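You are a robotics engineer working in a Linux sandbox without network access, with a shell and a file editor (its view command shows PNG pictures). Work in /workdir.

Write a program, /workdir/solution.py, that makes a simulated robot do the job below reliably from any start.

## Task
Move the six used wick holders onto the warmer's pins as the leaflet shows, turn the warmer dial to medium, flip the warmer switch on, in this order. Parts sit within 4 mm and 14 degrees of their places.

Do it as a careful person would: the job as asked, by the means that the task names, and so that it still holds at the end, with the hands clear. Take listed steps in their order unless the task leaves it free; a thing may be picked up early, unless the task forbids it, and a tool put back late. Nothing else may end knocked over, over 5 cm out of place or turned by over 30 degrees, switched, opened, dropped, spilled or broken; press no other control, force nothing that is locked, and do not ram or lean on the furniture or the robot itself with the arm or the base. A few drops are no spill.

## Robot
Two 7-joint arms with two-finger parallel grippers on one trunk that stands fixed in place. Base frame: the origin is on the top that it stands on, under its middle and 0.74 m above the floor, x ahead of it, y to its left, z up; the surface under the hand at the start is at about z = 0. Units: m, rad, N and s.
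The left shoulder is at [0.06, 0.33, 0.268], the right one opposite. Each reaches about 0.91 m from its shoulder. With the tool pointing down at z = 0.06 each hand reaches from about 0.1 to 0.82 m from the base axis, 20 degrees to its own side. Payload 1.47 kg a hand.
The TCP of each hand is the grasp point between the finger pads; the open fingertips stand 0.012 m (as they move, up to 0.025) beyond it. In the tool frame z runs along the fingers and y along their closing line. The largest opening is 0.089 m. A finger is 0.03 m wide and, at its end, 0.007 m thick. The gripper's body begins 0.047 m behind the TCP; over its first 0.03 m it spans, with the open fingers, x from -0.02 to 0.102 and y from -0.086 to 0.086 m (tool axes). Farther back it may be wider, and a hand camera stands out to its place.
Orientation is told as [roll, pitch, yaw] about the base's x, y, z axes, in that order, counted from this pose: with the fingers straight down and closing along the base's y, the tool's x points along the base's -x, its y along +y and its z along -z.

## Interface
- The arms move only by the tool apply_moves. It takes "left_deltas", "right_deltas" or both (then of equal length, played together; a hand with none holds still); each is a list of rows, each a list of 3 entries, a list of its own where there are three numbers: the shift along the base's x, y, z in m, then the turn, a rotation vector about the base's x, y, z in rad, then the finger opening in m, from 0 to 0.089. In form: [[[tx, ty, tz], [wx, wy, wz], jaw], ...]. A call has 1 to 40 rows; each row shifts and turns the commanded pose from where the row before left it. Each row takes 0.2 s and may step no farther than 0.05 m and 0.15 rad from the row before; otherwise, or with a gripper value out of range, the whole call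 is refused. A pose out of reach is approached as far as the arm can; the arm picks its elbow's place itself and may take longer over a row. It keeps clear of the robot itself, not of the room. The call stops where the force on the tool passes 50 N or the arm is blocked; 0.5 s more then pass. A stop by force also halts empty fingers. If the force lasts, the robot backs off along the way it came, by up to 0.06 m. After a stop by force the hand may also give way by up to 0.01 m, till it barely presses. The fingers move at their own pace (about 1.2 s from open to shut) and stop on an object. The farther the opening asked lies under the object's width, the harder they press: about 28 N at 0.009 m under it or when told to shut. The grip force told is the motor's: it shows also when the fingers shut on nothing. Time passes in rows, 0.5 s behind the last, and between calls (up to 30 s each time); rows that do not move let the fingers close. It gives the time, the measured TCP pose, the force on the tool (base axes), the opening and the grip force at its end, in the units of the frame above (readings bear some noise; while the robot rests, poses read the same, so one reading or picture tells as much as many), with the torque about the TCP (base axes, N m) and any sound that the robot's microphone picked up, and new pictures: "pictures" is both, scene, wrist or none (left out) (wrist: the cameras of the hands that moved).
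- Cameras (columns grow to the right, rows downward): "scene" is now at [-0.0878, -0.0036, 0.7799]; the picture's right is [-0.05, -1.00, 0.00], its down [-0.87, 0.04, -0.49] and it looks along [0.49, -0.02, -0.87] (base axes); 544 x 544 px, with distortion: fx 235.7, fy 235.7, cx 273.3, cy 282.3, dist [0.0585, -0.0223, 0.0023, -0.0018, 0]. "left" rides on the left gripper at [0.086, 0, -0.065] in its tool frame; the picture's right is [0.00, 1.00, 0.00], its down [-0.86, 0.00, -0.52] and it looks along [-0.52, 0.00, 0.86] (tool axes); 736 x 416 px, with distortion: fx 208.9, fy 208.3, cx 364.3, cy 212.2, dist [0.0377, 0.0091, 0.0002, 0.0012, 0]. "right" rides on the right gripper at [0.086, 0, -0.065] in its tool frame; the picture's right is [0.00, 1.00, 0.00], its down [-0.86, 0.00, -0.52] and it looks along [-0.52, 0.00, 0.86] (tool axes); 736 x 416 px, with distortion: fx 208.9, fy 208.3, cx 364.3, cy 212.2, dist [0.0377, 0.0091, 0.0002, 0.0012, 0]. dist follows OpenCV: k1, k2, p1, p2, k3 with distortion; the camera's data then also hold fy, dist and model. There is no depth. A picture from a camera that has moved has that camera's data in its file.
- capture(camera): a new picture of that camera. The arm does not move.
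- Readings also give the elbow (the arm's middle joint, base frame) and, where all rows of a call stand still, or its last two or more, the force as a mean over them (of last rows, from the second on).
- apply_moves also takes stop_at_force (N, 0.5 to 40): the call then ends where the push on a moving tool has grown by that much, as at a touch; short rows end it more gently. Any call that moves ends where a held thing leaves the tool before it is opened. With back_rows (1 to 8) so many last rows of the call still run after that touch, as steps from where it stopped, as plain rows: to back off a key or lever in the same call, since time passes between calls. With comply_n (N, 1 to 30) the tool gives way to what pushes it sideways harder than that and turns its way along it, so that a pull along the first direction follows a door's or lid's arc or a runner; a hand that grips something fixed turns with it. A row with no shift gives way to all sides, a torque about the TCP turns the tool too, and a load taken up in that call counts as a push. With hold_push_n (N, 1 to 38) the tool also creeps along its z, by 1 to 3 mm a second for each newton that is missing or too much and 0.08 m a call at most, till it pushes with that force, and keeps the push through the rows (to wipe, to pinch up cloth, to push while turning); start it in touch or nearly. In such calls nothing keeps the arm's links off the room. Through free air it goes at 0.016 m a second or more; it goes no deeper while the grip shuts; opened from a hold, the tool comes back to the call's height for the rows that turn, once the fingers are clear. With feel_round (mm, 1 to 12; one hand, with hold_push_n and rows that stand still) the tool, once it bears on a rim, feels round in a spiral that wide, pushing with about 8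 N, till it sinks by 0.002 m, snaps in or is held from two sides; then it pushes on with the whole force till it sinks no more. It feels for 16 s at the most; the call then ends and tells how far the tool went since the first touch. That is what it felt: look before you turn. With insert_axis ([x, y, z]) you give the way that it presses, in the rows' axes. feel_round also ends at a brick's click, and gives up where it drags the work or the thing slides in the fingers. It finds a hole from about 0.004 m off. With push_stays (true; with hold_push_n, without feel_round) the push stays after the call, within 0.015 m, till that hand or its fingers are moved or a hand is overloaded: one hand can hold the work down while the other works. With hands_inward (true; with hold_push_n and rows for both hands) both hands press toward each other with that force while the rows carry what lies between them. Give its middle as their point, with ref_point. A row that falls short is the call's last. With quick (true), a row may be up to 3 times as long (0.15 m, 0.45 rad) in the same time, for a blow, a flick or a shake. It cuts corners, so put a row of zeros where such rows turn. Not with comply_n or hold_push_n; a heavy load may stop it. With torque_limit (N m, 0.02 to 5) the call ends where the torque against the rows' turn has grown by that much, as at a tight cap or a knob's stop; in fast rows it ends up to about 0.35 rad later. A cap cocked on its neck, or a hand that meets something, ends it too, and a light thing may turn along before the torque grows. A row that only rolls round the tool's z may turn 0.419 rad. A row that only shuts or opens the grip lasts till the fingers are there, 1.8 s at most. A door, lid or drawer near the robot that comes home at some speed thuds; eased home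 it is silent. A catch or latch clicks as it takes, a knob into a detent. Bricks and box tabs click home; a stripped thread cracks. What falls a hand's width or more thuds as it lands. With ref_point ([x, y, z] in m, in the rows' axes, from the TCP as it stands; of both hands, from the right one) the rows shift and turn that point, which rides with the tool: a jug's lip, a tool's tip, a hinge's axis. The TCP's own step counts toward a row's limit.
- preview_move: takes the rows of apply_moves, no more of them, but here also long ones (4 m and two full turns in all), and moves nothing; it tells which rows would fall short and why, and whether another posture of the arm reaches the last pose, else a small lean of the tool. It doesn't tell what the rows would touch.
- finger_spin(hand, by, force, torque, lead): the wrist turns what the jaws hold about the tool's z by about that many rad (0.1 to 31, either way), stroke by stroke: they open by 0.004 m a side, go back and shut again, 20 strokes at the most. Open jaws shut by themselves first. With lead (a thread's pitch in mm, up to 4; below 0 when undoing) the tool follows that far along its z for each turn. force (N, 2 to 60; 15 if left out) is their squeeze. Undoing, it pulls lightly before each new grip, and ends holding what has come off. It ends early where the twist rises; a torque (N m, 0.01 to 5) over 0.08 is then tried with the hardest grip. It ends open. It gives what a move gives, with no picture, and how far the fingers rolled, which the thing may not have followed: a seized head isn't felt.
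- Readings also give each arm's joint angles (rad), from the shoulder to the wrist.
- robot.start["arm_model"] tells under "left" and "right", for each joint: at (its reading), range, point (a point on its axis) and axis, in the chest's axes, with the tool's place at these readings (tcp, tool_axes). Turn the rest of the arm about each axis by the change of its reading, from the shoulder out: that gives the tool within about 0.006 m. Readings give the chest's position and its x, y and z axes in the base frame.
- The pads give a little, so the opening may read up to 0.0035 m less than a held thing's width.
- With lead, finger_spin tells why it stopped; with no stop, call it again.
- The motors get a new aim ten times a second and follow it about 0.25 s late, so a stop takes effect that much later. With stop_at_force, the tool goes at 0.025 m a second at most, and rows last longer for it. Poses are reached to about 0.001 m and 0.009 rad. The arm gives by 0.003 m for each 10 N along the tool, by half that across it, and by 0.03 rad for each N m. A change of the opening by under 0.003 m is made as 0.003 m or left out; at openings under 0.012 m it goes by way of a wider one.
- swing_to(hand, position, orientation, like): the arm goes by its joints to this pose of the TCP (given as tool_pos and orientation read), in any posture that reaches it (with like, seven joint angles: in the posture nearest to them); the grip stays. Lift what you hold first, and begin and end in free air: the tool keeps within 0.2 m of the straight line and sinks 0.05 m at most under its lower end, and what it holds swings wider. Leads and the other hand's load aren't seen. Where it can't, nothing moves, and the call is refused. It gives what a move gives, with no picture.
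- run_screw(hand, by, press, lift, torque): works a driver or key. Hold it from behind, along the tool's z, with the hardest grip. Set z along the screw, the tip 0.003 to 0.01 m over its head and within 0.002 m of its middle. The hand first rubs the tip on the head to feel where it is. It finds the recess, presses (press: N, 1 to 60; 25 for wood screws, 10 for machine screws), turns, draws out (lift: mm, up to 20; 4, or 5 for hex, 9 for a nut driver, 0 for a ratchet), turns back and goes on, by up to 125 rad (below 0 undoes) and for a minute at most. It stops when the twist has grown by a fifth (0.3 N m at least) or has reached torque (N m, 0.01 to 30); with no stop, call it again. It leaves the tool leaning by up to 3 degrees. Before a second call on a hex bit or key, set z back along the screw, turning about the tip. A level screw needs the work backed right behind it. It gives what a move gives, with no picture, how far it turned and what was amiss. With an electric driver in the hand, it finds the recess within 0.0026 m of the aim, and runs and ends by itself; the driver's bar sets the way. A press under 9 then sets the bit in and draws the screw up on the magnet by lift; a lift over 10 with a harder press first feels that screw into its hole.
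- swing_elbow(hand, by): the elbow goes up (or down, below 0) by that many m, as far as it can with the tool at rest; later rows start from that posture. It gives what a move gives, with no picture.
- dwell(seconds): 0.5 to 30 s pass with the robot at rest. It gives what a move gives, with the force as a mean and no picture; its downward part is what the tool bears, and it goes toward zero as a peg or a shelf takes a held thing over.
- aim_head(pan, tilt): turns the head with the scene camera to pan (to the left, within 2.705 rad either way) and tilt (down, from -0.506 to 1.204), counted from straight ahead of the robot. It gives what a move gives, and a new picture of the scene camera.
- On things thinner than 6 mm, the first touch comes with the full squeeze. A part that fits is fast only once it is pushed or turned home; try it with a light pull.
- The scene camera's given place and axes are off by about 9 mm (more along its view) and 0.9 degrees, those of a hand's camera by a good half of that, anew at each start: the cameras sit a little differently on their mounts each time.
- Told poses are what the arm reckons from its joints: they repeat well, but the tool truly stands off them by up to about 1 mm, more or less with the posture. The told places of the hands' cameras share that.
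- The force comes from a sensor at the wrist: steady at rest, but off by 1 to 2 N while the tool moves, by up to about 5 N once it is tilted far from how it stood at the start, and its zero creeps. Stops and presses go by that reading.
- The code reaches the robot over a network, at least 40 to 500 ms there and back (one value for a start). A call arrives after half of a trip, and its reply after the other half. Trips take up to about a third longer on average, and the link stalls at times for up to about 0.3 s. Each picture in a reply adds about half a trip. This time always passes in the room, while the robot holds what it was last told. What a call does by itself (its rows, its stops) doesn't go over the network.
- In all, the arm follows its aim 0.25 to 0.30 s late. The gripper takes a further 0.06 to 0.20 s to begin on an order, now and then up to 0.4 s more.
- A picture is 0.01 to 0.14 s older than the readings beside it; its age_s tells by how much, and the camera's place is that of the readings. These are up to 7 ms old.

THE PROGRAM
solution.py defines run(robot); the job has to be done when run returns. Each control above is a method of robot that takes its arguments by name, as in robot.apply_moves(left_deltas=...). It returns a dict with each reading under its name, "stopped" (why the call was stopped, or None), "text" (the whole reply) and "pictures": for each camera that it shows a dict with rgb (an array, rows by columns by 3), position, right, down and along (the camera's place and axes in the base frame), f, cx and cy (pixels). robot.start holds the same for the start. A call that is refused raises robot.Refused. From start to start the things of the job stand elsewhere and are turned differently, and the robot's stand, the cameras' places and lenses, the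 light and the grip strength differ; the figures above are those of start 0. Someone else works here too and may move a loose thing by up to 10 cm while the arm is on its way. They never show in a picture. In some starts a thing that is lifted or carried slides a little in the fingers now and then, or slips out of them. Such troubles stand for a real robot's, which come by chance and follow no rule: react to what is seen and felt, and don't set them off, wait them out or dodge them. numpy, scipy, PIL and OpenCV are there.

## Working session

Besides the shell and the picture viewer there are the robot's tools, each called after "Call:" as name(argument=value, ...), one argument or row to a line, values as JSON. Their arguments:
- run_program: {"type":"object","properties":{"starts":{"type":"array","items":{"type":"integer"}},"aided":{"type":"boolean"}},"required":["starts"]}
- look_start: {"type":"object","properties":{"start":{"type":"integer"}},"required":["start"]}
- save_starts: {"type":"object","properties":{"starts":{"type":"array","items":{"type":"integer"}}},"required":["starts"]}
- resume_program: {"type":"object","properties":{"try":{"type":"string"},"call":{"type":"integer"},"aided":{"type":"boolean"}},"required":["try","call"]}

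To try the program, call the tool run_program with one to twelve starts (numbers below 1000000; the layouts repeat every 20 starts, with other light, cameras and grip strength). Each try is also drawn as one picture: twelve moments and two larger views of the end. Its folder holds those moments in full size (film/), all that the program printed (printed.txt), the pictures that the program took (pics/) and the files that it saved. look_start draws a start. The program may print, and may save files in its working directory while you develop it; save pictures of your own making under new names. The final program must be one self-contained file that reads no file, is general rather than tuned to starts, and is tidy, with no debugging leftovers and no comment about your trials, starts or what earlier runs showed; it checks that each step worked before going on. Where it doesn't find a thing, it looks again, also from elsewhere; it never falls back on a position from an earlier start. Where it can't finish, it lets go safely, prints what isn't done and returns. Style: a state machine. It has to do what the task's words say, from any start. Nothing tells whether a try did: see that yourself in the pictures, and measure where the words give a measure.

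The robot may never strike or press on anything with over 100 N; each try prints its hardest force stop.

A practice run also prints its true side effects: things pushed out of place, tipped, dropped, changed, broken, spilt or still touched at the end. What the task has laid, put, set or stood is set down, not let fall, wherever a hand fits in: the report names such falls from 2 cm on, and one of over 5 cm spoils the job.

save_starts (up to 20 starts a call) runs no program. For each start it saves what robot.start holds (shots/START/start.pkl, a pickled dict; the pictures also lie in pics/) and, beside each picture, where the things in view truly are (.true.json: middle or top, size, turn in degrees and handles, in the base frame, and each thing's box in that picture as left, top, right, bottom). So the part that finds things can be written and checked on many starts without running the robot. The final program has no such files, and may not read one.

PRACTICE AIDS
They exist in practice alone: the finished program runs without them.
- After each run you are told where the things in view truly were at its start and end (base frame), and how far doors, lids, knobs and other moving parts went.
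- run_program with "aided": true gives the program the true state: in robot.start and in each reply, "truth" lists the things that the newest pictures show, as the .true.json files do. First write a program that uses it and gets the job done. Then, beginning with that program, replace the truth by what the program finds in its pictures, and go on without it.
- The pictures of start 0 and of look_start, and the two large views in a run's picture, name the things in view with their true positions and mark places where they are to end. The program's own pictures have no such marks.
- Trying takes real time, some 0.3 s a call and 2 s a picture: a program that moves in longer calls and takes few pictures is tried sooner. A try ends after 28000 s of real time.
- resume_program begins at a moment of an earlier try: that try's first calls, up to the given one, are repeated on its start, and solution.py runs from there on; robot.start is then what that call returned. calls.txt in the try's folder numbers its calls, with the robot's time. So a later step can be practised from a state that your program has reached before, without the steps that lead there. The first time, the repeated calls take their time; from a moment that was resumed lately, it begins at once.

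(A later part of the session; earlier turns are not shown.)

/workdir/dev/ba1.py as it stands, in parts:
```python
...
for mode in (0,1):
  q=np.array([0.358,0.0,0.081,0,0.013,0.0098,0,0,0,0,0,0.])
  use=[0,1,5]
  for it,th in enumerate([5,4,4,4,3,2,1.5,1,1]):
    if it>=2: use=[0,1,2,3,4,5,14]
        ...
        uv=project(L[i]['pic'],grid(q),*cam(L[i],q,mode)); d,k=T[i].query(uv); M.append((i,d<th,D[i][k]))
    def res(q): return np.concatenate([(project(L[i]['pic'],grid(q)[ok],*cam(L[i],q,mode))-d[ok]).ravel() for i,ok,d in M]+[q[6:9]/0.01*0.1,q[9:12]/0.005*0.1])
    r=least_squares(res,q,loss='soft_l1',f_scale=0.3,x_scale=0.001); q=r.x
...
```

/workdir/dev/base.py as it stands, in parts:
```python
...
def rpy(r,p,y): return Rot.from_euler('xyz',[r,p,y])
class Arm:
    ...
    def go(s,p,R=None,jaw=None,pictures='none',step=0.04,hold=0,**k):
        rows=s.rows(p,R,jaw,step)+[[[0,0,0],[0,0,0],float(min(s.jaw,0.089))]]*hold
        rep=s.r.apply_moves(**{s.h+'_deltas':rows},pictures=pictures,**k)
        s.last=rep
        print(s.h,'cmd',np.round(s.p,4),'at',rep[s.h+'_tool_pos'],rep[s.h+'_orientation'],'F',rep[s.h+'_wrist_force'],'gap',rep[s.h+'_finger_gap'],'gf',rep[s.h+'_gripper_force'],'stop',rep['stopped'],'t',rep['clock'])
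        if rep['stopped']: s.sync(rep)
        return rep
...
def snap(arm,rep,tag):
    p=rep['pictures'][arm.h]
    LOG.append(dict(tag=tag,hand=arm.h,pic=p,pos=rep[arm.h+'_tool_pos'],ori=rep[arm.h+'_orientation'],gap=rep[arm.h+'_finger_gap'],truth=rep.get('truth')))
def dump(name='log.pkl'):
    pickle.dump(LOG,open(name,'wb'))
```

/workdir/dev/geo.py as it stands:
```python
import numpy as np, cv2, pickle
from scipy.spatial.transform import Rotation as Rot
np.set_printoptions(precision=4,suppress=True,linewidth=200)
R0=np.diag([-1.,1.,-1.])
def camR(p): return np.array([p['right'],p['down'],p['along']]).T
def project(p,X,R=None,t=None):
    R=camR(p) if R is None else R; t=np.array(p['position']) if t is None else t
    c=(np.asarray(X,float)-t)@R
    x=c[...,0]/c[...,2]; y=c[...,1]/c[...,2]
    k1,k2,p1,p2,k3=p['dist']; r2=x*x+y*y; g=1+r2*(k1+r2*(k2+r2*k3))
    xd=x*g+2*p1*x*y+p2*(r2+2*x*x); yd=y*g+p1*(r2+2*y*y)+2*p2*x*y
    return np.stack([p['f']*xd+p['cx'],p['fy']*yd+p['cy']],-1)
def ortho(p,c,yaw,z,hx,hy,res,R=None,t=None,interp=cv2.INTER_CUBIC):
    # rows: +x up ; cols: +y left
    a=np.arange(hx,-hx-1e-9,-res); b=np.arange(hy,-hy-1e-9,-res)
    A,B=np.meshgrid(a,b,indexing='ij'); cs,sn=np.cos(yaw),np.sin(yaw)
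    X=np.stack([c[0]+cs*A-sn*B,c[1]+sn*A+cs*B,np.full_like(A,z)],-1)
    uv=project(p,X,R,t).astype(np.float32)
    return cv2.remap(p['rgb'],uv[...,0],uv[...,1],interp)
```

```bash
cd /workdir; sed -i 's|q\[6:9\]/0.01\*0.1,q\[9:12\]/0.005\*0.1|q[6:9]/0.01*W,q[9:12]/0.005*W|; s|    M=\[\]|    M=[]; W=100 if it<4 else 0.5|; s|0.013,0.0098|0.01333,0.01|; s|\[5,4,4,4,3,2,1.5,1,1\]|[5,4,4,5,5,4,3,2,1.5,1,1]|' dev/ba1.py; python3 dev/ba1.py
```

```text
0 [0.35516, 0.00126, 0.07772, 0.00165, 0.01331, 0.01001, -0.00343, 0.00018, -0.00583, -0.00013, -0.00444, -0.00373] 0.18530630561697833 [np.int64(169), np.int64(165), np.int64(160), np.int64(158), np.int64(122), np.int64(148), np.int64(111), np.int64(156), np.int64(152), np.int64(155), np.int64(154), np.int64(156), np.int64(81), np.int64(158), np.int64(160)]
   0 169 [ 0.0222 -0.0217] [0.0978 0.0845]
   1 165 [ 0.1868 -0.0466] [0.1015 0.09  ]
   2 160 [-0.122  -0.0182] [0.127 0.121]
   3 158 [-0.2443 -0.1087] [0.1856 0.1439]
   4 122 [-0.3219  0.1388] [0.1773 0.1051]
   5 148 [-0.047   0.0066] [0.135 0.106]
   6 111 [-0.2366 -0.2903] [0.1661 0.1324]
   7 156 [0.1013 0.1397] [0.1818 0.1134]
   8 152 [0.223  0.0172] [0.117  0.0893]
   9 155 [0.0669 0.0209] [0.1031 0.1196]
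   10 154 [ 0.069  -0.0484] [0.1161 0.09  ]
   11 156 [-0.0102 -0.0052] [0.0999 0.1398]
   12 81 [0.0378 0.0433] [0.1861 0.1642]
   13 158 [ 0.0389 -0.015 ] [0.092 0.075]
   14 160 [0.2124 0.2062] [0.1891 0.1245]
1 [0.35506, 0.00018, 0.07817, 0.00131, 0.01329, 0.00999, -0.00417, 0.00068, -0.00508, -0.00023, -0.00493, -0.00339] 0.16978387231442313 [np.int64(169), np.int64(165), np.int64(158), np.int64(158), np.int64(122), np.int64(149), np.int64(110), np.int64(156), np.int64(152), np.int64(155), np.int64(154), np.int64(157), np.int64(82), np.int64(158), np.int64(160)]
   0 169 [ 0.1286 -0.0172] [0.1339 0.0937]
   1 165 [0.0516 0.0081] [0.1091 0.0916]
   2 158 [-0.0349 -0.2438] [0.2092 0.1644]
   3 158 [-0.1684 -0.0437] [0.1436 0.1372]
   4 122 [0.0326 0.0444] [0.1625 0.09  ]
   5 149 [0.0324 0.0945] [0.1273 0.1084]
   6 110 [ 0.0141 -0.0404] [0.1043 0.1475]
   7 156 [-0.0156  0.0443] [0.144  0.1023]
   8 152 [-0.0996  0.1398] [0.1574 0.0837]
   9 155 [ 0.0151 -0.0231] [0.1175 0.1074]
   10 154 [-0.0819 -0.1558] [0.1625 0.1239]
   11 157 [ 0.0463 -0.0468] [0.0999 0.1247]
   12 82 [-0.1155 -0.0052] [0.2229 0.1361]
   13 158 [0.1527 0.0905] [0.1419 0.0839]
   14 160 [0.2075 0.217 ] [0.129  0.1326]
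```

```bash
cd /workdir; cat >> dev/geo.py <<'EOF'
RC=np.array([[0,1,0],[-.8562,0,-.5166],[-.5166,0,.8562]]).T
def camq(l,q=(-0.00417, 0.00068, -0.00508, -0.00023, -0.00493, -0.00339)):
    q=np.array(q)
    Rt=Rot.from_euler('xyz',l['ori']).as_matrix()@R0
    R=Rt@RC; t=np.array(l['pos'])+Rt@[0.086,0,-0.065]
    return R@Rot.from_rotvec(q[:3]).as_matrix(), t+R@q[3:]
def plane(p,o,ex,ey,hx,hy,res,R,t):
    a=np.arange(-hx,hx+1e-9,res); b=np.arange(hy,-hy-1e-9,-res)
    B,A=np.meshgrid(b,a,indexing='ij')
    X=np.array(o)+A[...,None]*np.array(ex)+B[...,None]*np.array(ey)
    uv=project(p,X,R,t).astype(np.float32)
    im=cv2.remap(p['rgb'],uv[...,0],uv[...,1],cv2.INTER_CUBIC)
    return im
def gridlines(im,hx,hy,res,step=0.005):
    im=im.copy(); ov=im.copy()
    for k in range(-60,61):
        u=int(round((hx+k*step)/res)); v=int(round((hy+k*step)/res))
        c=(255,0,0) if k==0 else ((0,255,0) if k%2==0 else (0,120,255))
        cv2.line(ov,(u,0),(u,im.shape[0]),c,1); cv2.line(ov,(0,v),(im.shape[1],v),c,1)
    return cv2.addWeighted(im,0.7,ov,0.3,0)
EOF
python3 -c "
import sys; sys.path.insert(0,'dev')
from geo import *
L=pickle.load(open('runs/004_start0/log.pkl','rb'))
a=[gridlines(plane(L[i]['pic'],(0.355,0.0,0.09),(0,-1,0),(0,0,1),0.12,0.02,0.00015,*camq(L[i])),0.12,0.02,0.00015) for i in (4,1)]
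b=[gridlines(plane(L[i]['pic'],(0.247,-0.04,0.056),(0,-1,0),(1,0,0),0.12,0.04,0.00015,*camq(L[i])),0.12,0.04,0.00015) for i in (6,)]
cv2.imwrite('pics/a.png',np.vstack(a+b)[...,::-1])
c=[gridlines(plane(L[i]['pic'],(0.247,0.0,0.065),(-1,0,0),(0,0,1),0.03,0.02,0.00012,*camq(L[i])),0.03,0.02,0.00012) for i in (22,23)]
c+=[gridlines(plane(L[i]['pic'],(0.247,0.0,0.065),(0,-1,0),(0,0,1),0.03,0.02,0.00012,*camq(L[i])),0.03,0.02,0.00012) for i in (4,)]
d=[gridlines(plane(L[i]['pic'],(0.247,0.0,0.070),(0,-1,0),(1,0,0),0.03,0.02,0.00012,*camq(L[i])),0.03,0.02,0.00012) for i in (6,)]
d+=[gridlines(plane(L[i]['pic'],(0.247,-0.085,0.060),(0,-1,0),(1,0,0),0.03,0.02,0.00012,*camq(L[i])),0.03,0.02,0.00012) for i in (6,12)]
cv2.imwrite('pics/b.png',np.vstack([np.hstack(c),np.hstack(d)])[...,::-1])
"
```

```text
(no output)
```

View /workdir/pics/a.png

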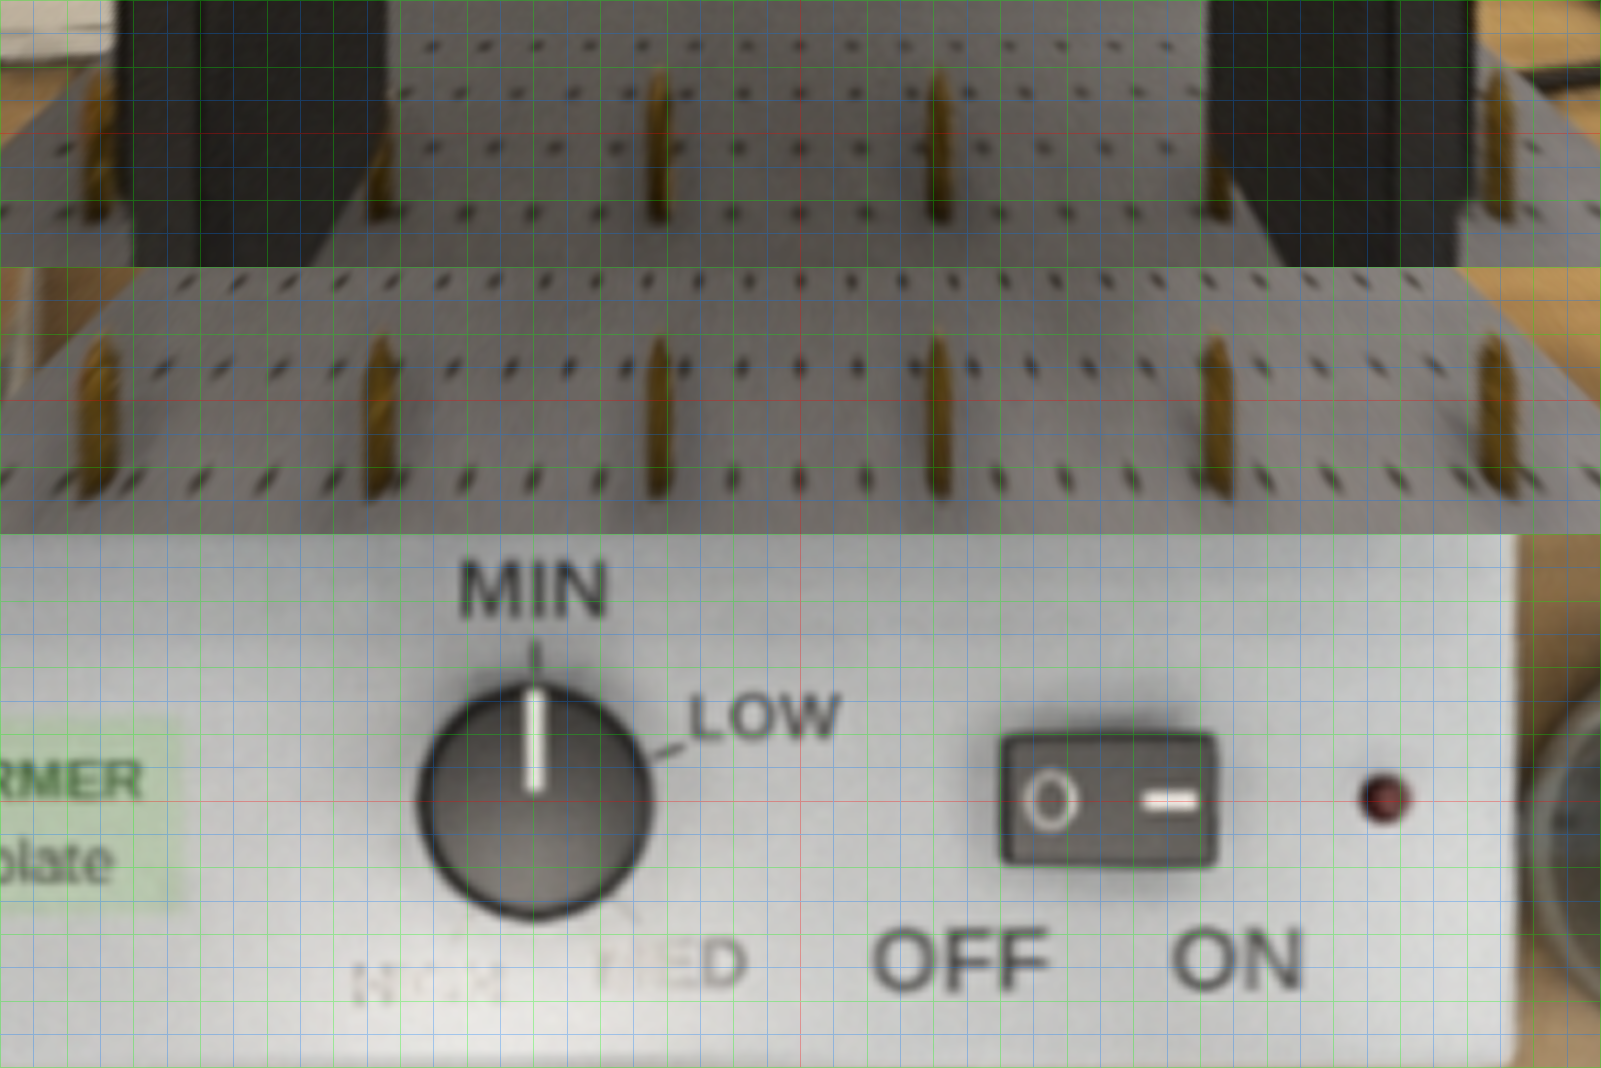

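View /workdir/pics/b.png

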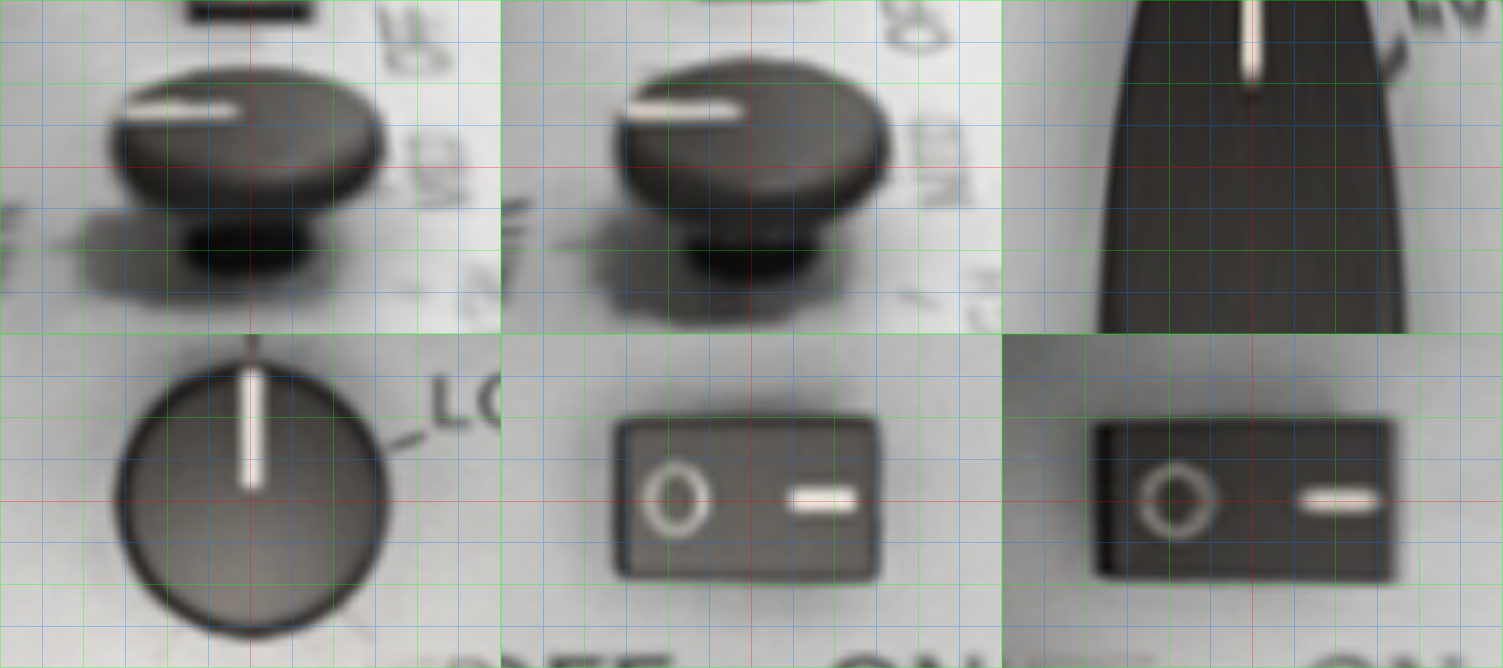

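```bash
cd /workdir; python3 -c "
import sys; sys.path.insert(0,'dev')
from geo import *
L=pickle.load(open('runs/004_start0/log.pkl','rb'))
a=0.087
ex=(np.cos(a),np.sin(a),0); ey=(-np.sin(a),np.cos(a),0)
A=[gridlines(plane(L[i]['pic'],(0.255,0.222,0.091),ex,ey,0.06,0.02,0.00015,*camq(L[i])),0.06,0.02,0.00015) for i in (15,16,17,18)]
B=[gridlines(plane(L[i]['pic'],(0.255,0.225,0.091),ex,ey,0.06,0.02,0.00015,*camq(L[i])),0.06,0.02,0.00015) for i in (21,22,23,24)]
cv2.imwrite('pics/a.png',np.hstack([np.vstack(A),np.vstack(B)])[...,::-1])
A=[gridlines(plane(L[i]['pic'],(0.255,0.225,0.091),ex,(0,0,1),0.06,0.03,0.00015,*camq(L[i])),0.06,0.03,0.00015) for i in (24,25)]
cv2.imwrite('pics/b.png',np.hstack(A)[...,::-1])
"
```

```text
(no output)
```

View /workdir/pics/a.png

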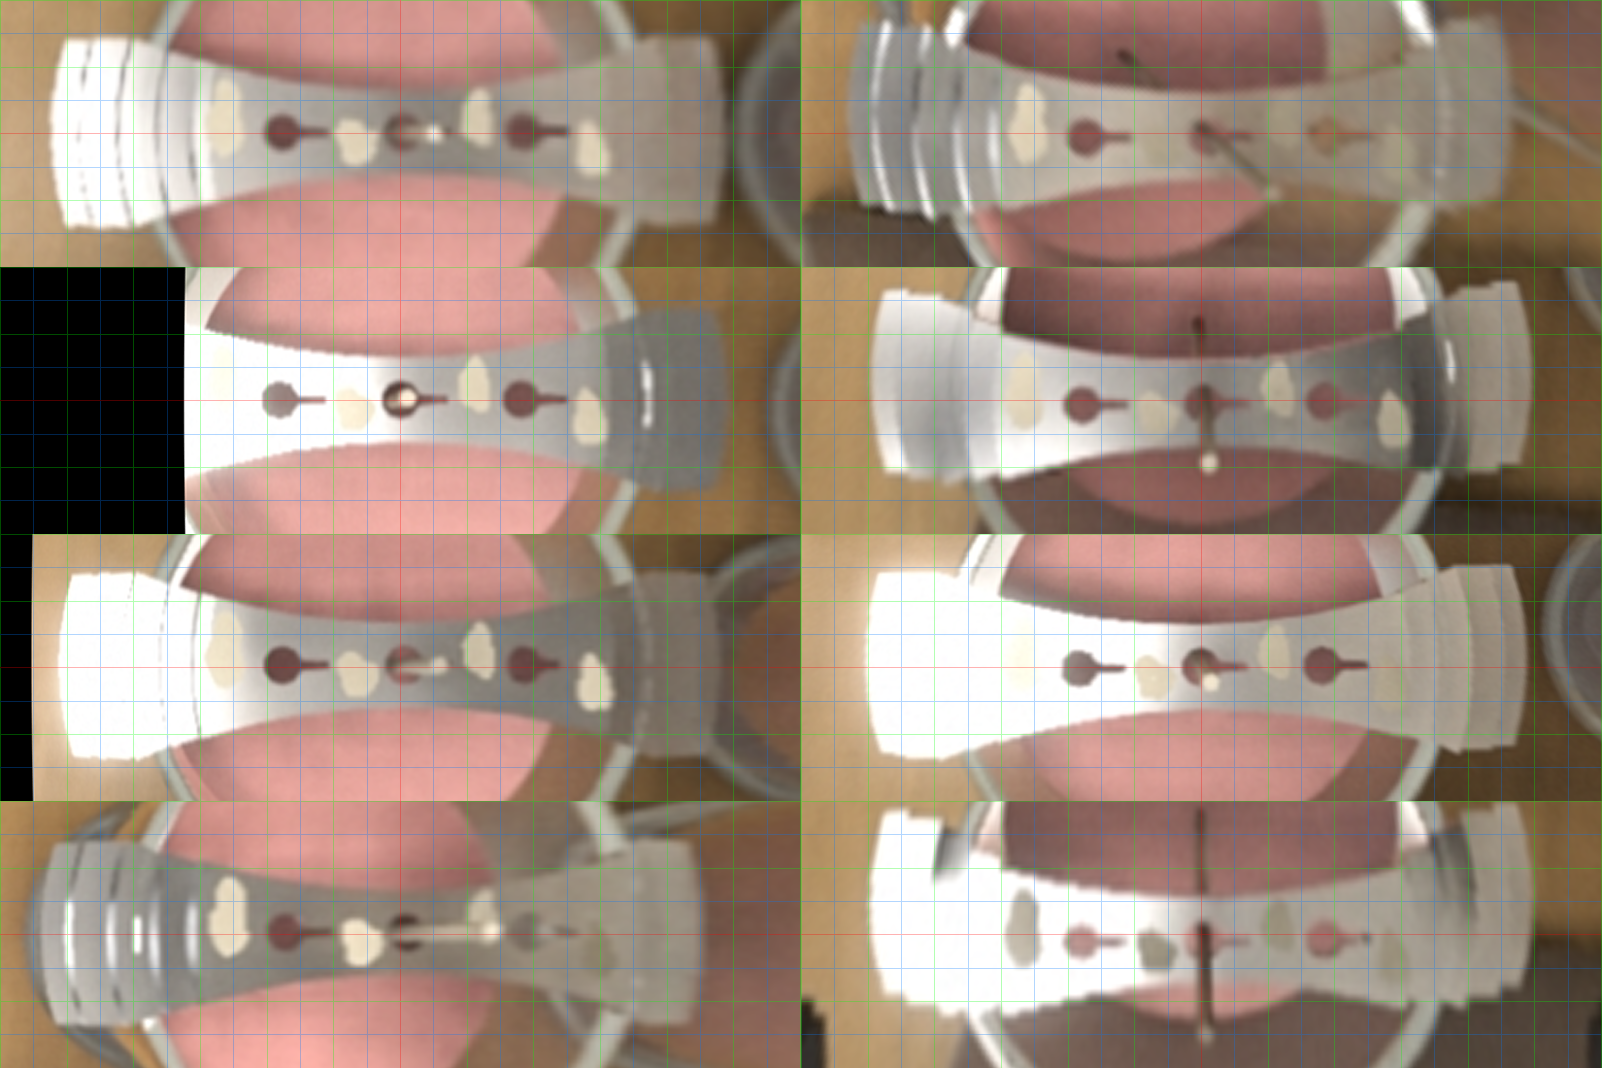

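View /workdir/pics/b.png

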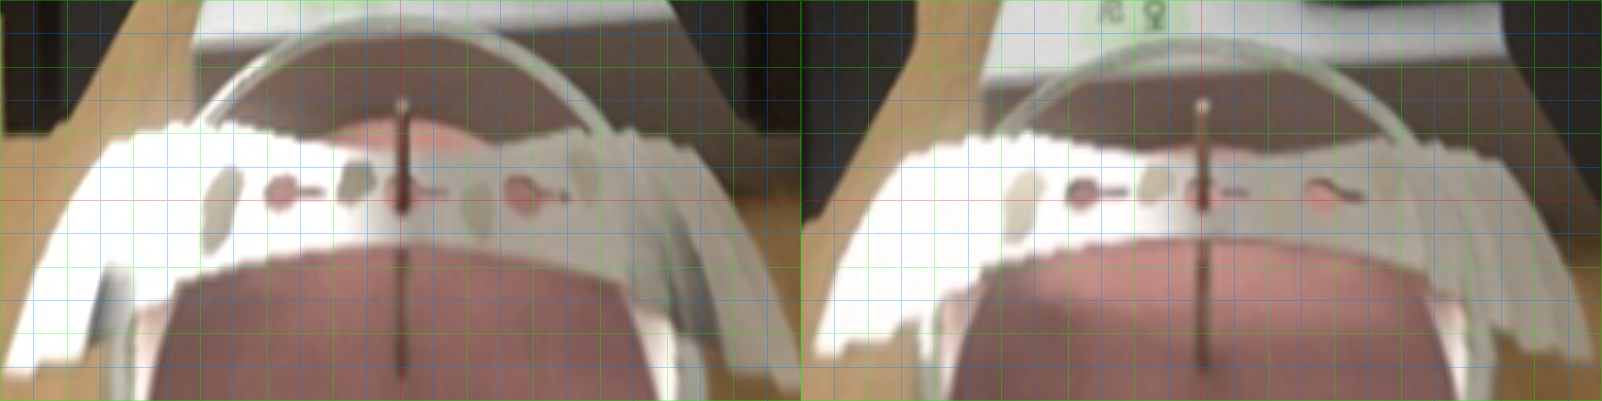

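```bash
cd /workdir; cat > dev/e3.py <<'EOF'
def run(robot):
    L=Arm(robot,'left'); Rr=Arm(robot,'right')
    Rr.go([0.33,-0.36,0.33])
    def v(p,r,tag,jaw=None,**k):
        rep=L.go(p,rpy(*r),jaw=jaw,pictures='wrist',hold=3,**k); snap(L,rep,tag); return rep
    def T(rep): print([ (t['name'][-6:],t['centre'],t.get('yaw'),t.get('tilt'),t.get('now'),t.get('foot_top_z')) for t in rep.get('truth',[]) if t['name'] in('used wick holder','warmer dial','warmer switch')])
    for jaw in (0.05,0.032,0.015,0.0):
        L.go([0.31,0.0,0.125],rpy(0,0,0),jaw=jaw,hold=5)
        rep=L.go([0.31,0.0,0.092],stop_at_force=2,step=0.004)
        if jaw==0.05: print(rep['text'])
        r=robot.dwell(seconds=0.5); print('dwell',r['left_tool_pos'],r['left_wrist_force'],r['left_finger_gap'])
        L.go([0.31,0.0,0.125])
    L.go([0.31,0.0,0.16],jaw=0.032)
    L.go([0.255,0.222,0.16],rpy(0,0,0.087))
    v([0.2555,0.222,0.14],(0,0,0.087),'above')
    v([0.2555,0.222,0.108],(0,0,0.087),'down',step=0.01)
    r=v([0.2555,0.222,0.108],(0,0,0.087),'shut',jaw=0.008); print(r['text']); T(r)
    r=v([0.2555,0.222,0.145],(0,0,0.087),'lift',step=0.01); print(r['text']); T(r)
    r=v([0.355,0.105,0.145],(0,0,0),'over'); T(r)
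    r=v([0.355,0.105,0.122],(0,0,0),'over2',step=0.01); T(r)
    r=v([0.355,0.105,0.102],(0,0,0),'ins',step=0.003,stop_at_force=3); print(r['text']); T(r)
    r=v(L.p,(0,0,0),'open',jaw=0.028); T(r)
    r=v([0.355,0.105,0.15],(0,0,0),'up',step=0.01); T(r)
    # dial
    r=L.go([0.247,0.0,0.14],rpy(0,0,1.0),jaw=0.05,hold=2); print(r['text'])
    r=L.go([0.247,0.0,0.085],step=0.01,stop_at_force=5)
    r=L.go(L.p,jaw=0.026,hold=3); print(r['text'])
    for k in range(1,8):
        r=L.go(L.p,rpy(0,0,1.0-k*np.radians(20)),hold=2,pictures='wrist' if k in (3,7) else 'none'); print(r['left_ft_torque'],r['left_joint angles'],[l for l in r['text'].split('\n') if 'sound' in l.lower() or 'hear' in l.lower()]); T(r)
    print(r['text'])
    L.go(L.p,jaw=0.05,hold=2)
    L.go([0.247,0.0,0.14])
    L.go([0.247,-0.094,0.14],rpy(0,0,-1.57),jaw=0.0)
    L.go([0.247,-0.094,0.10],hold=3)
    r=L.go([0.247,-0.094,0.078],step=0.002,stop_at_force=8); print(r['text'])
    L.go([0.247,-0.094,0.14],jaw=0.089)
    r=v([0.3,-0.04,0.14],(0,0,0),'end'); T(r)
    dump()
EOF
cat dev/base.py dev/e3.py > solution.py
```

```text
(no output)
```

Call:
run_program(
  starts=[0],
  aided=true,
)

```text
start 0: the program ran to its end; ended at 90 s after 45 calls; force stops 0; side effects: none; picture: runs/005_start0/film.png
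truly, at the start (base frame, m): used wick holder middle [0.255, 0.222, 0.088], turned 5.0 degrees; used wick holder middle [0.398, 0.233, 0.088], turned 16.0 degrees; used wick holder middle [0.274, 0.342, 0.088], turned -11.0 degrees; used wick holder middle [0.237, -0.226, 0.088], turned -6.0 degrees; used wick holder middle [0.36, -0.211, 0.088], turned 22.0 degrees; used wick holder middle [0.266, -0.387, 0.088], turned -6.0 degrees; warmer dial middle [0.247, 0.0, 0.066], turned to 0.0 degrees (shut 0.0, open 210.0); warmer switch middle [0.247, -0.085, 0.058], turned to -0.0 degrees (shut 0.0, open 24.0); cured candle middle [0.255, 0.222, 0.053], turned -73.0 degrees; cured candle middle [0.398, 0.233, 0.053], turned -81.0 degrees; cured candle middle [0.274, 0.342, 0.053], turned -77.0 degrees; cured candle middle [0.36, -0.211, 0.053], turned -63.0 degrees; leaflet middle [0.617, 0.076, 0.133], turned -85.0 degrees; cured candle middle [0.237, -0.226, 0.053], turned -110.0 degrees
truly, at the end (base frame, m): used wick holder middle [0.354, 0.105, 0.082], turned 0.0 degrees; used wick holder middle [0.398, 0.233, 0.088], turned 16.0 degrees; used wick holder middle [0.274, 0.342, 0.088], turned -11.0 degrees; used wick holder middle [0.237, -0.226, 0.088], turned -6.0 degrees; used wick holder middle [0.36, -0.211, 0.088], turned 22.0 degrees; used wick holder middle [0.266, -0.387, 0.088], turned -6.0 degrees; warmer dial middle [0.247, 0.0, 0.066], turned to 140.3 degrees (shut 0.0, open 210.0); warmer switch middle [0.247, -0.085, 0.058], turned to 24.0 degrees (shut 0.0, open 24.0); cured candle middle [0.36, -0.211, 0.053], turned -63.0 degrees; cured candle middle [0.237, -0.226, 0.053], turned -110.0 degrees; cured candle middle [0.255, 0.222,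 0.053], turned -73.0 degrees; cured candle middle [0.266, -0.387, 0.053], turned -118.0 degrees; cured candle middle [0.398, 0.233, 0.053], turned -81.0 degrees; leaflet middle [0.617, 0.076, 0.133], turned -85.0 degrees; cured candle middle [0.274, 0.342, 0.053], turned -77.0 degrees
truly, parts that move: warmer dial turns from 0 (shut) to 210 (open) degrees: 0 at the start, 0 to 140.3 on the way, 140.3 at the end; warmer switch turns from 0 (shut) to 24 (open) degrees: -0 at the start, -0 to 24 on the way, 24 at the end
None t 76.3
left cmd [0.247 0.    0.14 ] at [0.2469, 0.0001, 0.14] [0.0, -0.003, -1.444] F [0.3, -0.2, -0.1] gap 0.0506 gf 0.3 stop None t 77.5
left cmd [ 0.247 -0.094  0.14 ] at [0.2468, -0.0939, 0.1403] [0.002, 0.003, -1.573] F [0.1, 0.1, 0.1] gap 0.0 gf 22.9 stop None t 79.3
left cmd [ 0.247 -0.094  0.1  ] at [0.2468, -0.0937, 0.1007] [0.002, 0.003, -1.573] F [0.1, -0.1, 0.0] gap 0.0 gf 22.2 stop None t 81.1
left cmd [ 0.247 -0.094  0.078] at [0.2466, -0.0942, 0.086] [0.002, 0.003, -1.573] F [-0.2, 0.1, 0.9] gap 0.0 gf 22.0 stop stopped in row 11 (left hand): the force on the tool changed by as much as was asked; the commanded pose now lies on the row's line, as far along as the tool got t 84.0
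clock: 84.0
left_tool_pos: [0.2466, -0.0942, 0.086]
left_orientation: [0.002, 0.003, -1.573]
left_wrist_force: [-0.2, 0.1, 0.9]
left_ft_torque: [0.01, -0.01, -0.02]
left_finger_gap: 0.0
left_gripper_force: 22.0
left_joint angles: [3.018, -0.852, -1.723, 2.168, -0.998, 1.093, -2.873]
left_elbow: [0.2899, 0.3059, 0.455]
right_tool_pos: [0.3303, -0.3601, 0.3303]
right_orientation: [0.0, 0.0, 0.0]
right_wrist_force: [0.0, 0.2, 0.4]
right_ft_torque: [-0.04, -0.01, -0.01]
right_finger_gap: 0.089
right_gripper_force: 0.2
right_joint angles: [0.637, -0.838, -0.469, 2.335, -0.342, 1.587, -2.838]
right_elbow: [-0.0761, -0.46, 0.4988]
left joints allow a turn about the tool's z of: [0.175, -5.934]
chest position: [-0.0001, 0.0002, 0.2678]
chest axes: [[1.0, 0.0, 0.0], [0.0, 1.0, 0.0], [0.0, 0.0, 1.0]]
head pan, tilt: [-0.049, 1.056]
heard: click
stopped in row 11 (left hand): the force on the tool changed by as much as was asked; the commanded pose now lies on the row's line, as far along as the tool got
left cmd [ 0.247 -0.094  0.14 ] at [0.2471, -0.0937, 0.1401] [-0.002, -0.004, -1.573] F [0.2, 0.3, 0.0] gap 0.073 gf 0.1 stop None t 85.7
left cmd [ 0.3  -0.04  0.14] at [0.2999, -0.0391, 0.1395] [0.0, -0.002, 0.0] F [0.1, 0.2, 0.3] gap 0.089 gf 0.0 stop None t 89.4
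[('holder', [0.354, 0.105, 0.082], 0.0, 0, None, [0.078, 0.086]), ('holder', [0.398, 0.233, 0.088], 16.0, 0, None, [0.084, 0.092]), ('holder', [0.274, 0.342, 0.088], -11.0, 0, None, [0.084, 0.092]), ('holder', [0.237, -0.226, 0.088], -6.0, 0, None, [0.084, 0.092]), ('holder', [0.36, -0.211, 0.088], 22.0, 0, None, [0.084, 0.092]), ('holder', [0.266, -0.387, 0.088], -6.0, 0, None, [0.084, 0.092]), ('r dial', [0.247, 0.0, 0.066], None, None, 140.3, None), ('switch', [0.247, -0.085, 0.058], None, None, 24.0, None)]
```

```bash
cd /workdir; grep -v -E '^(right_|chest|head|left_(tool|orient|wrist|finger|gripper|elbow))' runs/005_start0/printed.txt | cut -c1-230 | head -100; python3 -c "
import sys; sys.path.insert(0,'dev')
from geo import *
L=pickle.load(open('runs/005_start0/log.pkl','rb'))
ims=[cv2.resize(np.rot90(l['pic']['rgb'],2)[30:390,268:468],None,fx=2,fy=2,interpolation=cv2.INTER_CUBIC) for l in L]
cv2.imwrite('pics/b.png',np.vstack([np.hstack(ims[1:5]),np.hstack(ims[5:9])])[...,::-1])
"
```

```text
right cmd [ 0.33 -0.36  0.33] at [0.3298, -0.3605, 0.3301] [0.002, 0.0, 0.0] F [0.1, 0.0, 0.4] gap 0.089 gf 0.1 stop None t 2.2
left cmd [0.31  0.    0.125] at [0.3095, -0.0002, 0.125] [0.0, 0.0, 0.0] F [-0.2, 0.0, 0.2] gap 0.0499 gf 0.1 stop None t 5.6
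left cmd [0.31  0.    0.092] at [0.3099, -0.0005, 0.1006] [0.0, 0.0, 0.0] F [-0.2, 0.6, 1.3] gap 0.0499 gf 0.0 stop stopped in row 9 (left hand): the force on the tool changed by as much as was asked; the commanded pose now lies o
clock: 8.0
left_ft_torque: [-0.01, -0.01, 0.0]
left_joint angles: [1.325, 0.023, -0.401, 2.421, 0.014, 0.7, -2.229]
left joints allow a turn about the tool's z of: [0.698, -5.236]
stopped in row 9 (left hand): the force on the tool changed by as much as was asked; the commanded pose now lies on the row's line, as far along as the tool got
dwell [0.3098, -0.0005, 0.1006] [0.1, 0.2, 0.4] 0.0499
left cmd [0.31  0.    0.125] at [0.3101, 0.0007, 0.1252] [-0.002, -0.002, 0.0] F [0.2, 0.4, 0.1] gap 0.0499 gf 0.0 stop None t 10.2
left cmd [0.31  0.    0.125] at [0.31, 0.0006, 0.1251] [0.0, 0.0, 0.0] F [-0.1, 0.1, -0.2] gap 0.032 gf 0.1 stop None t 12.5
left cmd [0.31  0.    0.092] at [0.3098, 0.0001, 0.1026] [0.0, 0.0, 0.0] F [0.0, 0.0, 0.7] gap 0.032 gf 0.5 stop stopped in row 8 (left hand): the force on the tool changed by as much as was asked; the commanded pose now lies on t
dwell [0.3098, 0.0001, 0.1026] [-0.2, 0.0, 0.4] 0.032
left cmd [0.31  0.    0.125] at [0.3099, 0.0, 0.1254] [-0.002, -0.002, 0.0] F [-0.1, 0.0, 0.0] gap 0.032 gf 0.1 stop None t 17.1
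left cmd [0.31  0.    0.125] at [0.31, 0.0004, 0.1251] [0.0, 0.0, 0.0] F [-0.1, 0.0, -0.1] gap 0.0147 gf 0.1 stop None t 19.4
left cmd [0.31  0.    0.092] at [0.31, 0.0004, 0.1031] [0.0, 0.0, 0.0] F [-0.2, 0.0, 0.4] gap 0.0147 gf 0.0 stop stopped in row 8 (left hand): the force on the tool changed by as much as was asked; the commanded pose now lies on t
dwell [0.3101, 0.0004, 0.1031] [-0.2, 0.1, 0.3] 0.0147
left cmd [0.31  0.    0.125] at [0.3097, 0.0, 0.1248] [-0.002, -0.002, 0.0] F [0.0, -0.2, -0.3] gap 0.0147 gf 0.0 stop None t 23.9
left cmd [0.31  0.    0.125] at [0.3097, -0.0002, 0.1248] [-0.002, 0.0, 0.0] F [0.3, 0.2, -0.1] gap 0.0 gf 21.8 stop None t 26.3
left cmd [0.31  0.    0.092] at [0.3104, -0.0002, 0.1023] [0.0, 0.0, 0.0] F [0.0, 0.4, 1.0] gap 0.0 gf 22.4 stop stopped in row 8 (left hand): the force on the tool changed by as much as was asked; the commanded pose now lies on t
dwell [0.3103, -0.0003, 0.1023] [0.3, 0.3, 0.4] 0.0
left cmd [0.31  0.    0.125] at [0.3094, 0.001, 0.1243] [-0.002, -0.002, 0.0] F [-0.1, 0.1, 0.0] gap 0.0 gf 22.9 stop None t 30.8
left cmd [0.31 0.   0.16] at [0.3095, 0.0006, 0.1602] [-0.002, -0.002, 0.0] F [0.0, 0.0, 0.1] gap 0.032 gf 0.1 stop None t 32.3
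left cmd [0.255 0.222 0.16 ] at [0.2544, 0.222, 0.1592] [-0.001, 0.0, 0.087] F [0.0, 0.3, -0.1] gap 0.032 gf 0.1 stop None t 34.3
left cmd [0.2555 0.222  0.14  ] at [0.2551, 0.2224, 0.1398] [0.002, 0.0, 0.087] F [0.1, -0.1, 0.0] gap 0.032 gf 0.1 stop None t 35.9
left cmd [0.2555 0.222  0.108 ] at [0.2548, 0.2221, 0.1082] [0.002, 0.0, 0.086] F [0.2, 0.0, 0.1] gap 0.032 gf 0.1 stop None t 38.1
left cmd [0.2555 0.222  0.108 ] at [0.2549, 0.222, 0.1082] [0.002, 0.0, 0.086] F [0.1, 0.0, 0.1] gap 0.0163 gf 23.1 stop None t 40.4
clock: 40.4
left_mean force: [0.12, 0.04, -0.01]
left_ft_torque: [0.0, 0.01, 0.01]
left_joint angles: [0.895, -0.829, -0.478, 3.018, -0.436, 0.941, -2.229]
left joints allow a turn about the tool's z of: [1.396, -6.109]
[('holder', [0.255, 0.222, 0.088], 5.0, 0, None, [0.084, 0.092]), ('holder', [0.398, 0.233, 0.088], 16.0, 0, None, [0.084, 0.092]), ('holder', [0.274, 0.342, 0.088], -11.0, 0, None, [0.084, 0.092]), ('holder', [0.237, -0.226, 0.08
left cmd [0.2555 0.222  0.145 ] at [0.2547, 0.222, 0.1444] [0.002, 0.0, 0.086] F [0.0, 0.1, -0.2] gap 0.0163 gf 23.1 stop None t 42.7
clock: 42.7
left_mean force: [-0.15, 0.19, 0.06]
left_ft_torque: [0.01, 0.0, 0.0]
left_joint angles: [0.911, -0.922, -0.429, 2.95, -0.384, 1.1, -2.232]
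left joints allow a turn about the tool's z of: [1.571, -6.283]
[('holder', [0.255, 0.222, 0.124], 5.0, 0, None, [0.12, 0.129]), ('holder', [0.398, 0.233, 0.088], 16.0, 0, None, [0.084, 0.092]), ('holder', [0.274, 0.342, 0.088], -11.0, 0, None, [0.084, 0.092]), ('holder', [0.237, -0.226, 0.088
left cmd [0.355 0.105 0.145] at [0.3545, 0.1051, 0.1441] [0.0, 0.002, 0.0] F [0.0, -0.1, 0.1] gap 0.0163 gf 22.6 stop None t 45.0
[('holder', [0.355, 0.105, 0.124], 0.0, 0, None, [0.12, 0.128]), ('holder', [0.398, 0.233, 0.088], 16.0, 0, None, [0.084, 0.092]), ('holder', [0.274, 0.342, 0.088], -11.0, 0, None, [0.084, 0.092]), ('holder', [0.237, -0.226, 0.088
left cmd [0.355 0.105 0.122] at [0.3546, 0.1057, 0.1216] [0.0, 0.002, 0.0] F [0.0, 0.2, 0.0] gap 0.0163 gf 23.1 stop None t 47.0
[('holder', [0.354, 0.105, 0.102], 0.0, 0, None, [0.097, 0.106]), ('holder', [0.398, 0.233, 0.088], 16.0, 0, None, [0.084, 0.092]), ('holder', [0.274, 0.342, 0.088], -11.0, 0, None, [0.084, 0.092]), ('holder', [0.237, -0.226, 0.08
left cmd [0.355 0.105 0.102] at [0.3546, 0.1053, 0.1031] [0.0, 0.002, 0.002] F [-0.1, 0.1, 0.4] gap 0.0163 gf 23.1 stop stopped in row 8 (left hand): the force on the tool changed by as much as was asked; the commanded pose now li
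clock: 49.5
left_ft_torque: [0.01, 0.0, 0.0]
left_joint angles: [1.208, -0.14, -0.564, 2.571, -0.113, 0.695, -2.403]
left joints allow a turn about the tool's z of: [0.698, -5.585]
stopped in row 8 (left hand): the force on the tool changed by as much as was asked; the commanded pose now lies on the row's line, as far along as the tool got
[('holder', [0.355, 0.105, 0.083], 0.0, 0, None, [0.079, 0.088]), ('holder', [0.398, 0.233, 0.088], 16.0, 0, None, [0.084, 0.092]), ('holder', [0.274, 0.342, 0.088], -11.0, 0, None, [0.084, 0.092]), ('holder', [0.237, -0.226, 0.08
left cmd [0.3546 0.1053 0.1031] at [0.3546, 0.1053, 0.1031] [0.0, 0.002, 0.002] F [0.0, 0.0, -0.1] gap 0.0285 gf 0.0 stop None t 51.2
[('holder', [0.354, 0.105, 0.082], 0.0, 0, None, [0.078, 0.086]), ('holder', [0.398, 0.233, 0.088], 16.0, 0, None, [0.084, 0.092]), ('holder', [0.274, 0.342, 0.088], -11.0, 0, None, [0.084, 0.092]), ('holder', [0.237, -0.226, 0.08
left cmd [0.355 0.105 0.15 ] at [0.3553, 0.1049, 0.1501] [0.0, 0.002, 0.002] F [0.1, 0.2, 0.1] gap 0.0285 gf 0.1 stop None t 53.7
[('holder', [0.354, 0.105, 0.082], 0.0, 0, None, [0.078, 0.086]), ('holder', [0.398, 0.233, 0.088], 16.0, 0, None, [0.084, 0.092]), ('holder', [0.274, 0.342, 0.088], -11.0, 0, None, [0.084, 0.092]), ('holder', [0.237, -0.226, 0.08
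left cmd [0.247 0.    0.14 ] at [0.2471, 0.0001, 0.1407] [-0.002, -0.004, 1.002] F [0.2, 0.2, 0.0] gap 0.0506 gf 0.0 stop None t 56.5
clock: 56.5
left_mean force: [0.07, -0.05, 0.1]
left_ft_torque: [-0.01, 0.03, 0.0]
left_joint angles: [1.211, -0.178, -0.154, 2.499, -0.042, 0.817, -1.051]
left joints allow a turn about the tool's z of: [2.094, -4.189]
left cmd [0.247 0.    0.085] at [0.2474, -0.0004, 0.0855] [-0.002, -0.004, 1.0] F [0.0, 0.0, 0.1] gap 0.0506 gf 0.1 stop None t 59.5
left cmd [0.247 0.    0.085] at [0.2471, -0.0001, 0.0855] [0.0, -0.004, 1.0] F [0.9, -0.3, 0.1] gap 0.0336 gf 21.9 stop None t 61.7
clock: 61.7
left_mean force: [-0.02, 0.08, 0.63]
left_ft_torque: [-0.24, -0.3, 0.02]
left_joint angles: [1.204, -0.047, -0.148, 2.555, -0.017, 0.634, -1.072]
left joints allow a turn about the tool's z of: [1.92, -4.014]
left cmd [0.247 0.    0.085] at [0.2471, -0.0001, 0.0854] [0.002, -0.003, 0.649] F [1.2, -1.5, 0.1] gap 0.0336 gf 21.6 stop None t 63.4
[0.22, 0.18, 0.02] [1.204, -0.045, -0.148, 2.555, -0.017, 0.634, -1.421] []
[('holder', [0.354, 0.105, 0.082], 0.0, 0, None, [0.078, 0.086]), ('holder', [0.398, 0.233, 0.088], 16.0, 0, None, [0.084, 0.092]), ('holder', [0.274, 0.342, 0.088], -11.0, 0, None, [0.084, 0.092]), ('holder', [0.237, -0.226, 0.08
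left cmd [0.247 0.    0.085] at [0.2471, -0.0001, 0.0854] [0.002, 0.0, 0.302] F [0.7, -1.2, 0.1] gap 0.0336 gf 22.3 stop None t 65.1
[0.18, -0.01, -0.01] [1.206, -0.047, -0.15, 2.557, -0.012, 0.634, -1.775] []
[('holder', [0.354, 0.105, 0.082], 0.0, 0, None, [0.078, 0.086]), ('holder', [0.398, 0.233, 0.088], 16.0, 0, None, [0.084, 0.092]), ('holder', [0.274, 0.342, 0.088], -11.0, 0, None, [0.084, 0.092]), ('holder', [0.237, -0.226, 0.08
left cmd [0.247 0.    0.085] at [0.2471, -0.0, 0.0854] [0.004, 0.0, -0.047] F [0.1, 0.2, 1.1] gap 0.0336 gf 21.7 stop None t 66.9
[0.39, -0.02, -0.01] [1.206, -0.045, -0.152, 2.555, -0.014, 0.634, -2.122] []
[('holder', [0.354, 0.105, 0.082], 0.0, 0, None, [0.078, 0.086]), ('holder', [0.398, 0.233, 0.088], 16.0, 0, None, [0.084, 0.092]), ('holder', [0.274, 0.342, 0.088], -11.0, 0, None, [0.084, 0.092]), ('holder', [0.237, -0.226, 0.08
left cmd [0.247 0.    0.085] at [0.2471, -0.0, 0.0853] [0.002, 0.0, -0.396] F [0.0, 0.6, 0.0] gap 0.0336 gf 21.9 stop None t 68.7
[-0.39, 0.21, 0.01] [1.206, -0.047, -0.152, 2.557, -0.014, 0.634, -2.47] []
[('holder', [0.354, 0.105, 0.082], 0.0, 0, None, [0.078, 0.086]), ('holder', [0.398, 0.233, 0.088], 16.0, 0, None, [0.084, 0.092]), ('holder', [0.274, 0.342, 0.088], -11.0, 0, None, [0.084, 0.092]), ('holder', [0.237, -0.226, 0.08
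left cmd [0.247 0.    0.085] at [0.2471, -0.0, 0.0853] [0.002, 0.0, -0.744] F [0.2, -0.3, 0.1] gap 0.0336 gf 22.4 stop None t 70.7
[0.29, -0.31, -0.02] [1.208, -0.047, -0.152, 2.557, -0.016, 0.632, -2.819] []
[('holder', [0.354, 0.105, 0.082], 0.0, 0, None, [0.078, 0.086]), ('holder', [0.398, 0.233, 0.088], 16.0, 0, None, [0.084, 0.092]), ('holder', [0.274, 0.342, 0.088], -11.0, 0, None, [0.084, 0.092]), ('holder', [0.237, -0.226, 0.08
left cmd [0.247 0.    0.085] at [0.2471, 0.0001, 0.0852] [0.003, 0.0, -1.099] F [0.1, 1.5, 0.6] gap 0.0336 gf 22.5 stop None t 72.7
[-0.09, 0.3, -0.03] [2.241, -0.124, -1.199, 2.555, -0.199, 0.641, -3.035] []
[('holder', [0.354, 0.105, 0.082], 0.0, 0, None, [0.078, 0.086]), ('holder', [0.398, 0.233, 0.088], 16.0, 0, None, [0.084, 0.092]), ('holder', [0.274, 0.342, 0.088], -11.0, 0, None, [0.084, 0.092]), ('holder', [0.237, -0.226, 0.08
left cmd [0.247 0.    0.085] at [0.2471, 0.0001, 0.0851] [0.007, 0.005, -1.442] F [-0.9, 0.4, 0.6] gap 0.0336 gf 22.6 stop None t 74.5
[0.08, -0.02, -0.01] [2.525, -0.419, -1.492, 2.52, -0.639, 0.764, -3.051] []
[('holder', [0.354, 0.105, 0.082], 0.0, 0, None, [0.078, 0.086]), ('holder', [0.398, 0.233, 0.088], 16.0, 0, None, [0.084, 0.092]), ('holder', [0.274, 0.342, 0.088], -11.0, 0, None, [0.084, 0.092]), ('holder', [0.237, -0.226, 0.08
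clock: 74.5
left_mean force: [-1.01, 0.29, 0.81]
left_ft_torque: [0.08, -0.02, -0.01]
left_joint angles: [2.525, -0.419, -1.492, 2.52, -0.639, 0.764, -3.051]
left joints allow a turn about the tool's z of: [0.349, -6.283]
left cmd [0.247 0.    0.085] at [0.2472, 0.0001, 0.0851] [-0.003, -0.003, -1.442] F [0.0, -0.1, 0.0] gap 0.0506 gf 0.2 stop None t 76.3
left cmd [0.247 0.    0.14 ] at [0.2469, 0.0001, 0.14] [0.0, -0.003, -1.444] F [0.3, -0.2, -0.1] gap 0.0506 gf 0.3 stop None t 77.5
left cmd [ 0.247 -0.094  0.14 ] at [0.2468, -0.0939, 0.1403] [0.002, 0.003, -1.573] F [0.1, 0.1, 0.1] gap 0.0 gf 22.9 stop None t 79.3
left cmd [ 0.247 -0.094  0.1  ] at [0.2468, -0.0937, 0.1007] [0.002, 0.003, -1.573] F [0.1, -0.1, 0.0] gap 0.0 gf 22.2 stop None t 81.1
left cmd [ 0.247 -0.094  0.078] at [0.2466, -0.0942, 0.086] [0.002, 0.003, -1.573] F [-0.2, 0.1, 0.9] gap 0.0 gf 22.0 stop stopped in row 11 (left hand): the force on the tool changed by as much as was asked; the commanded pose no
clock: 84.0
```

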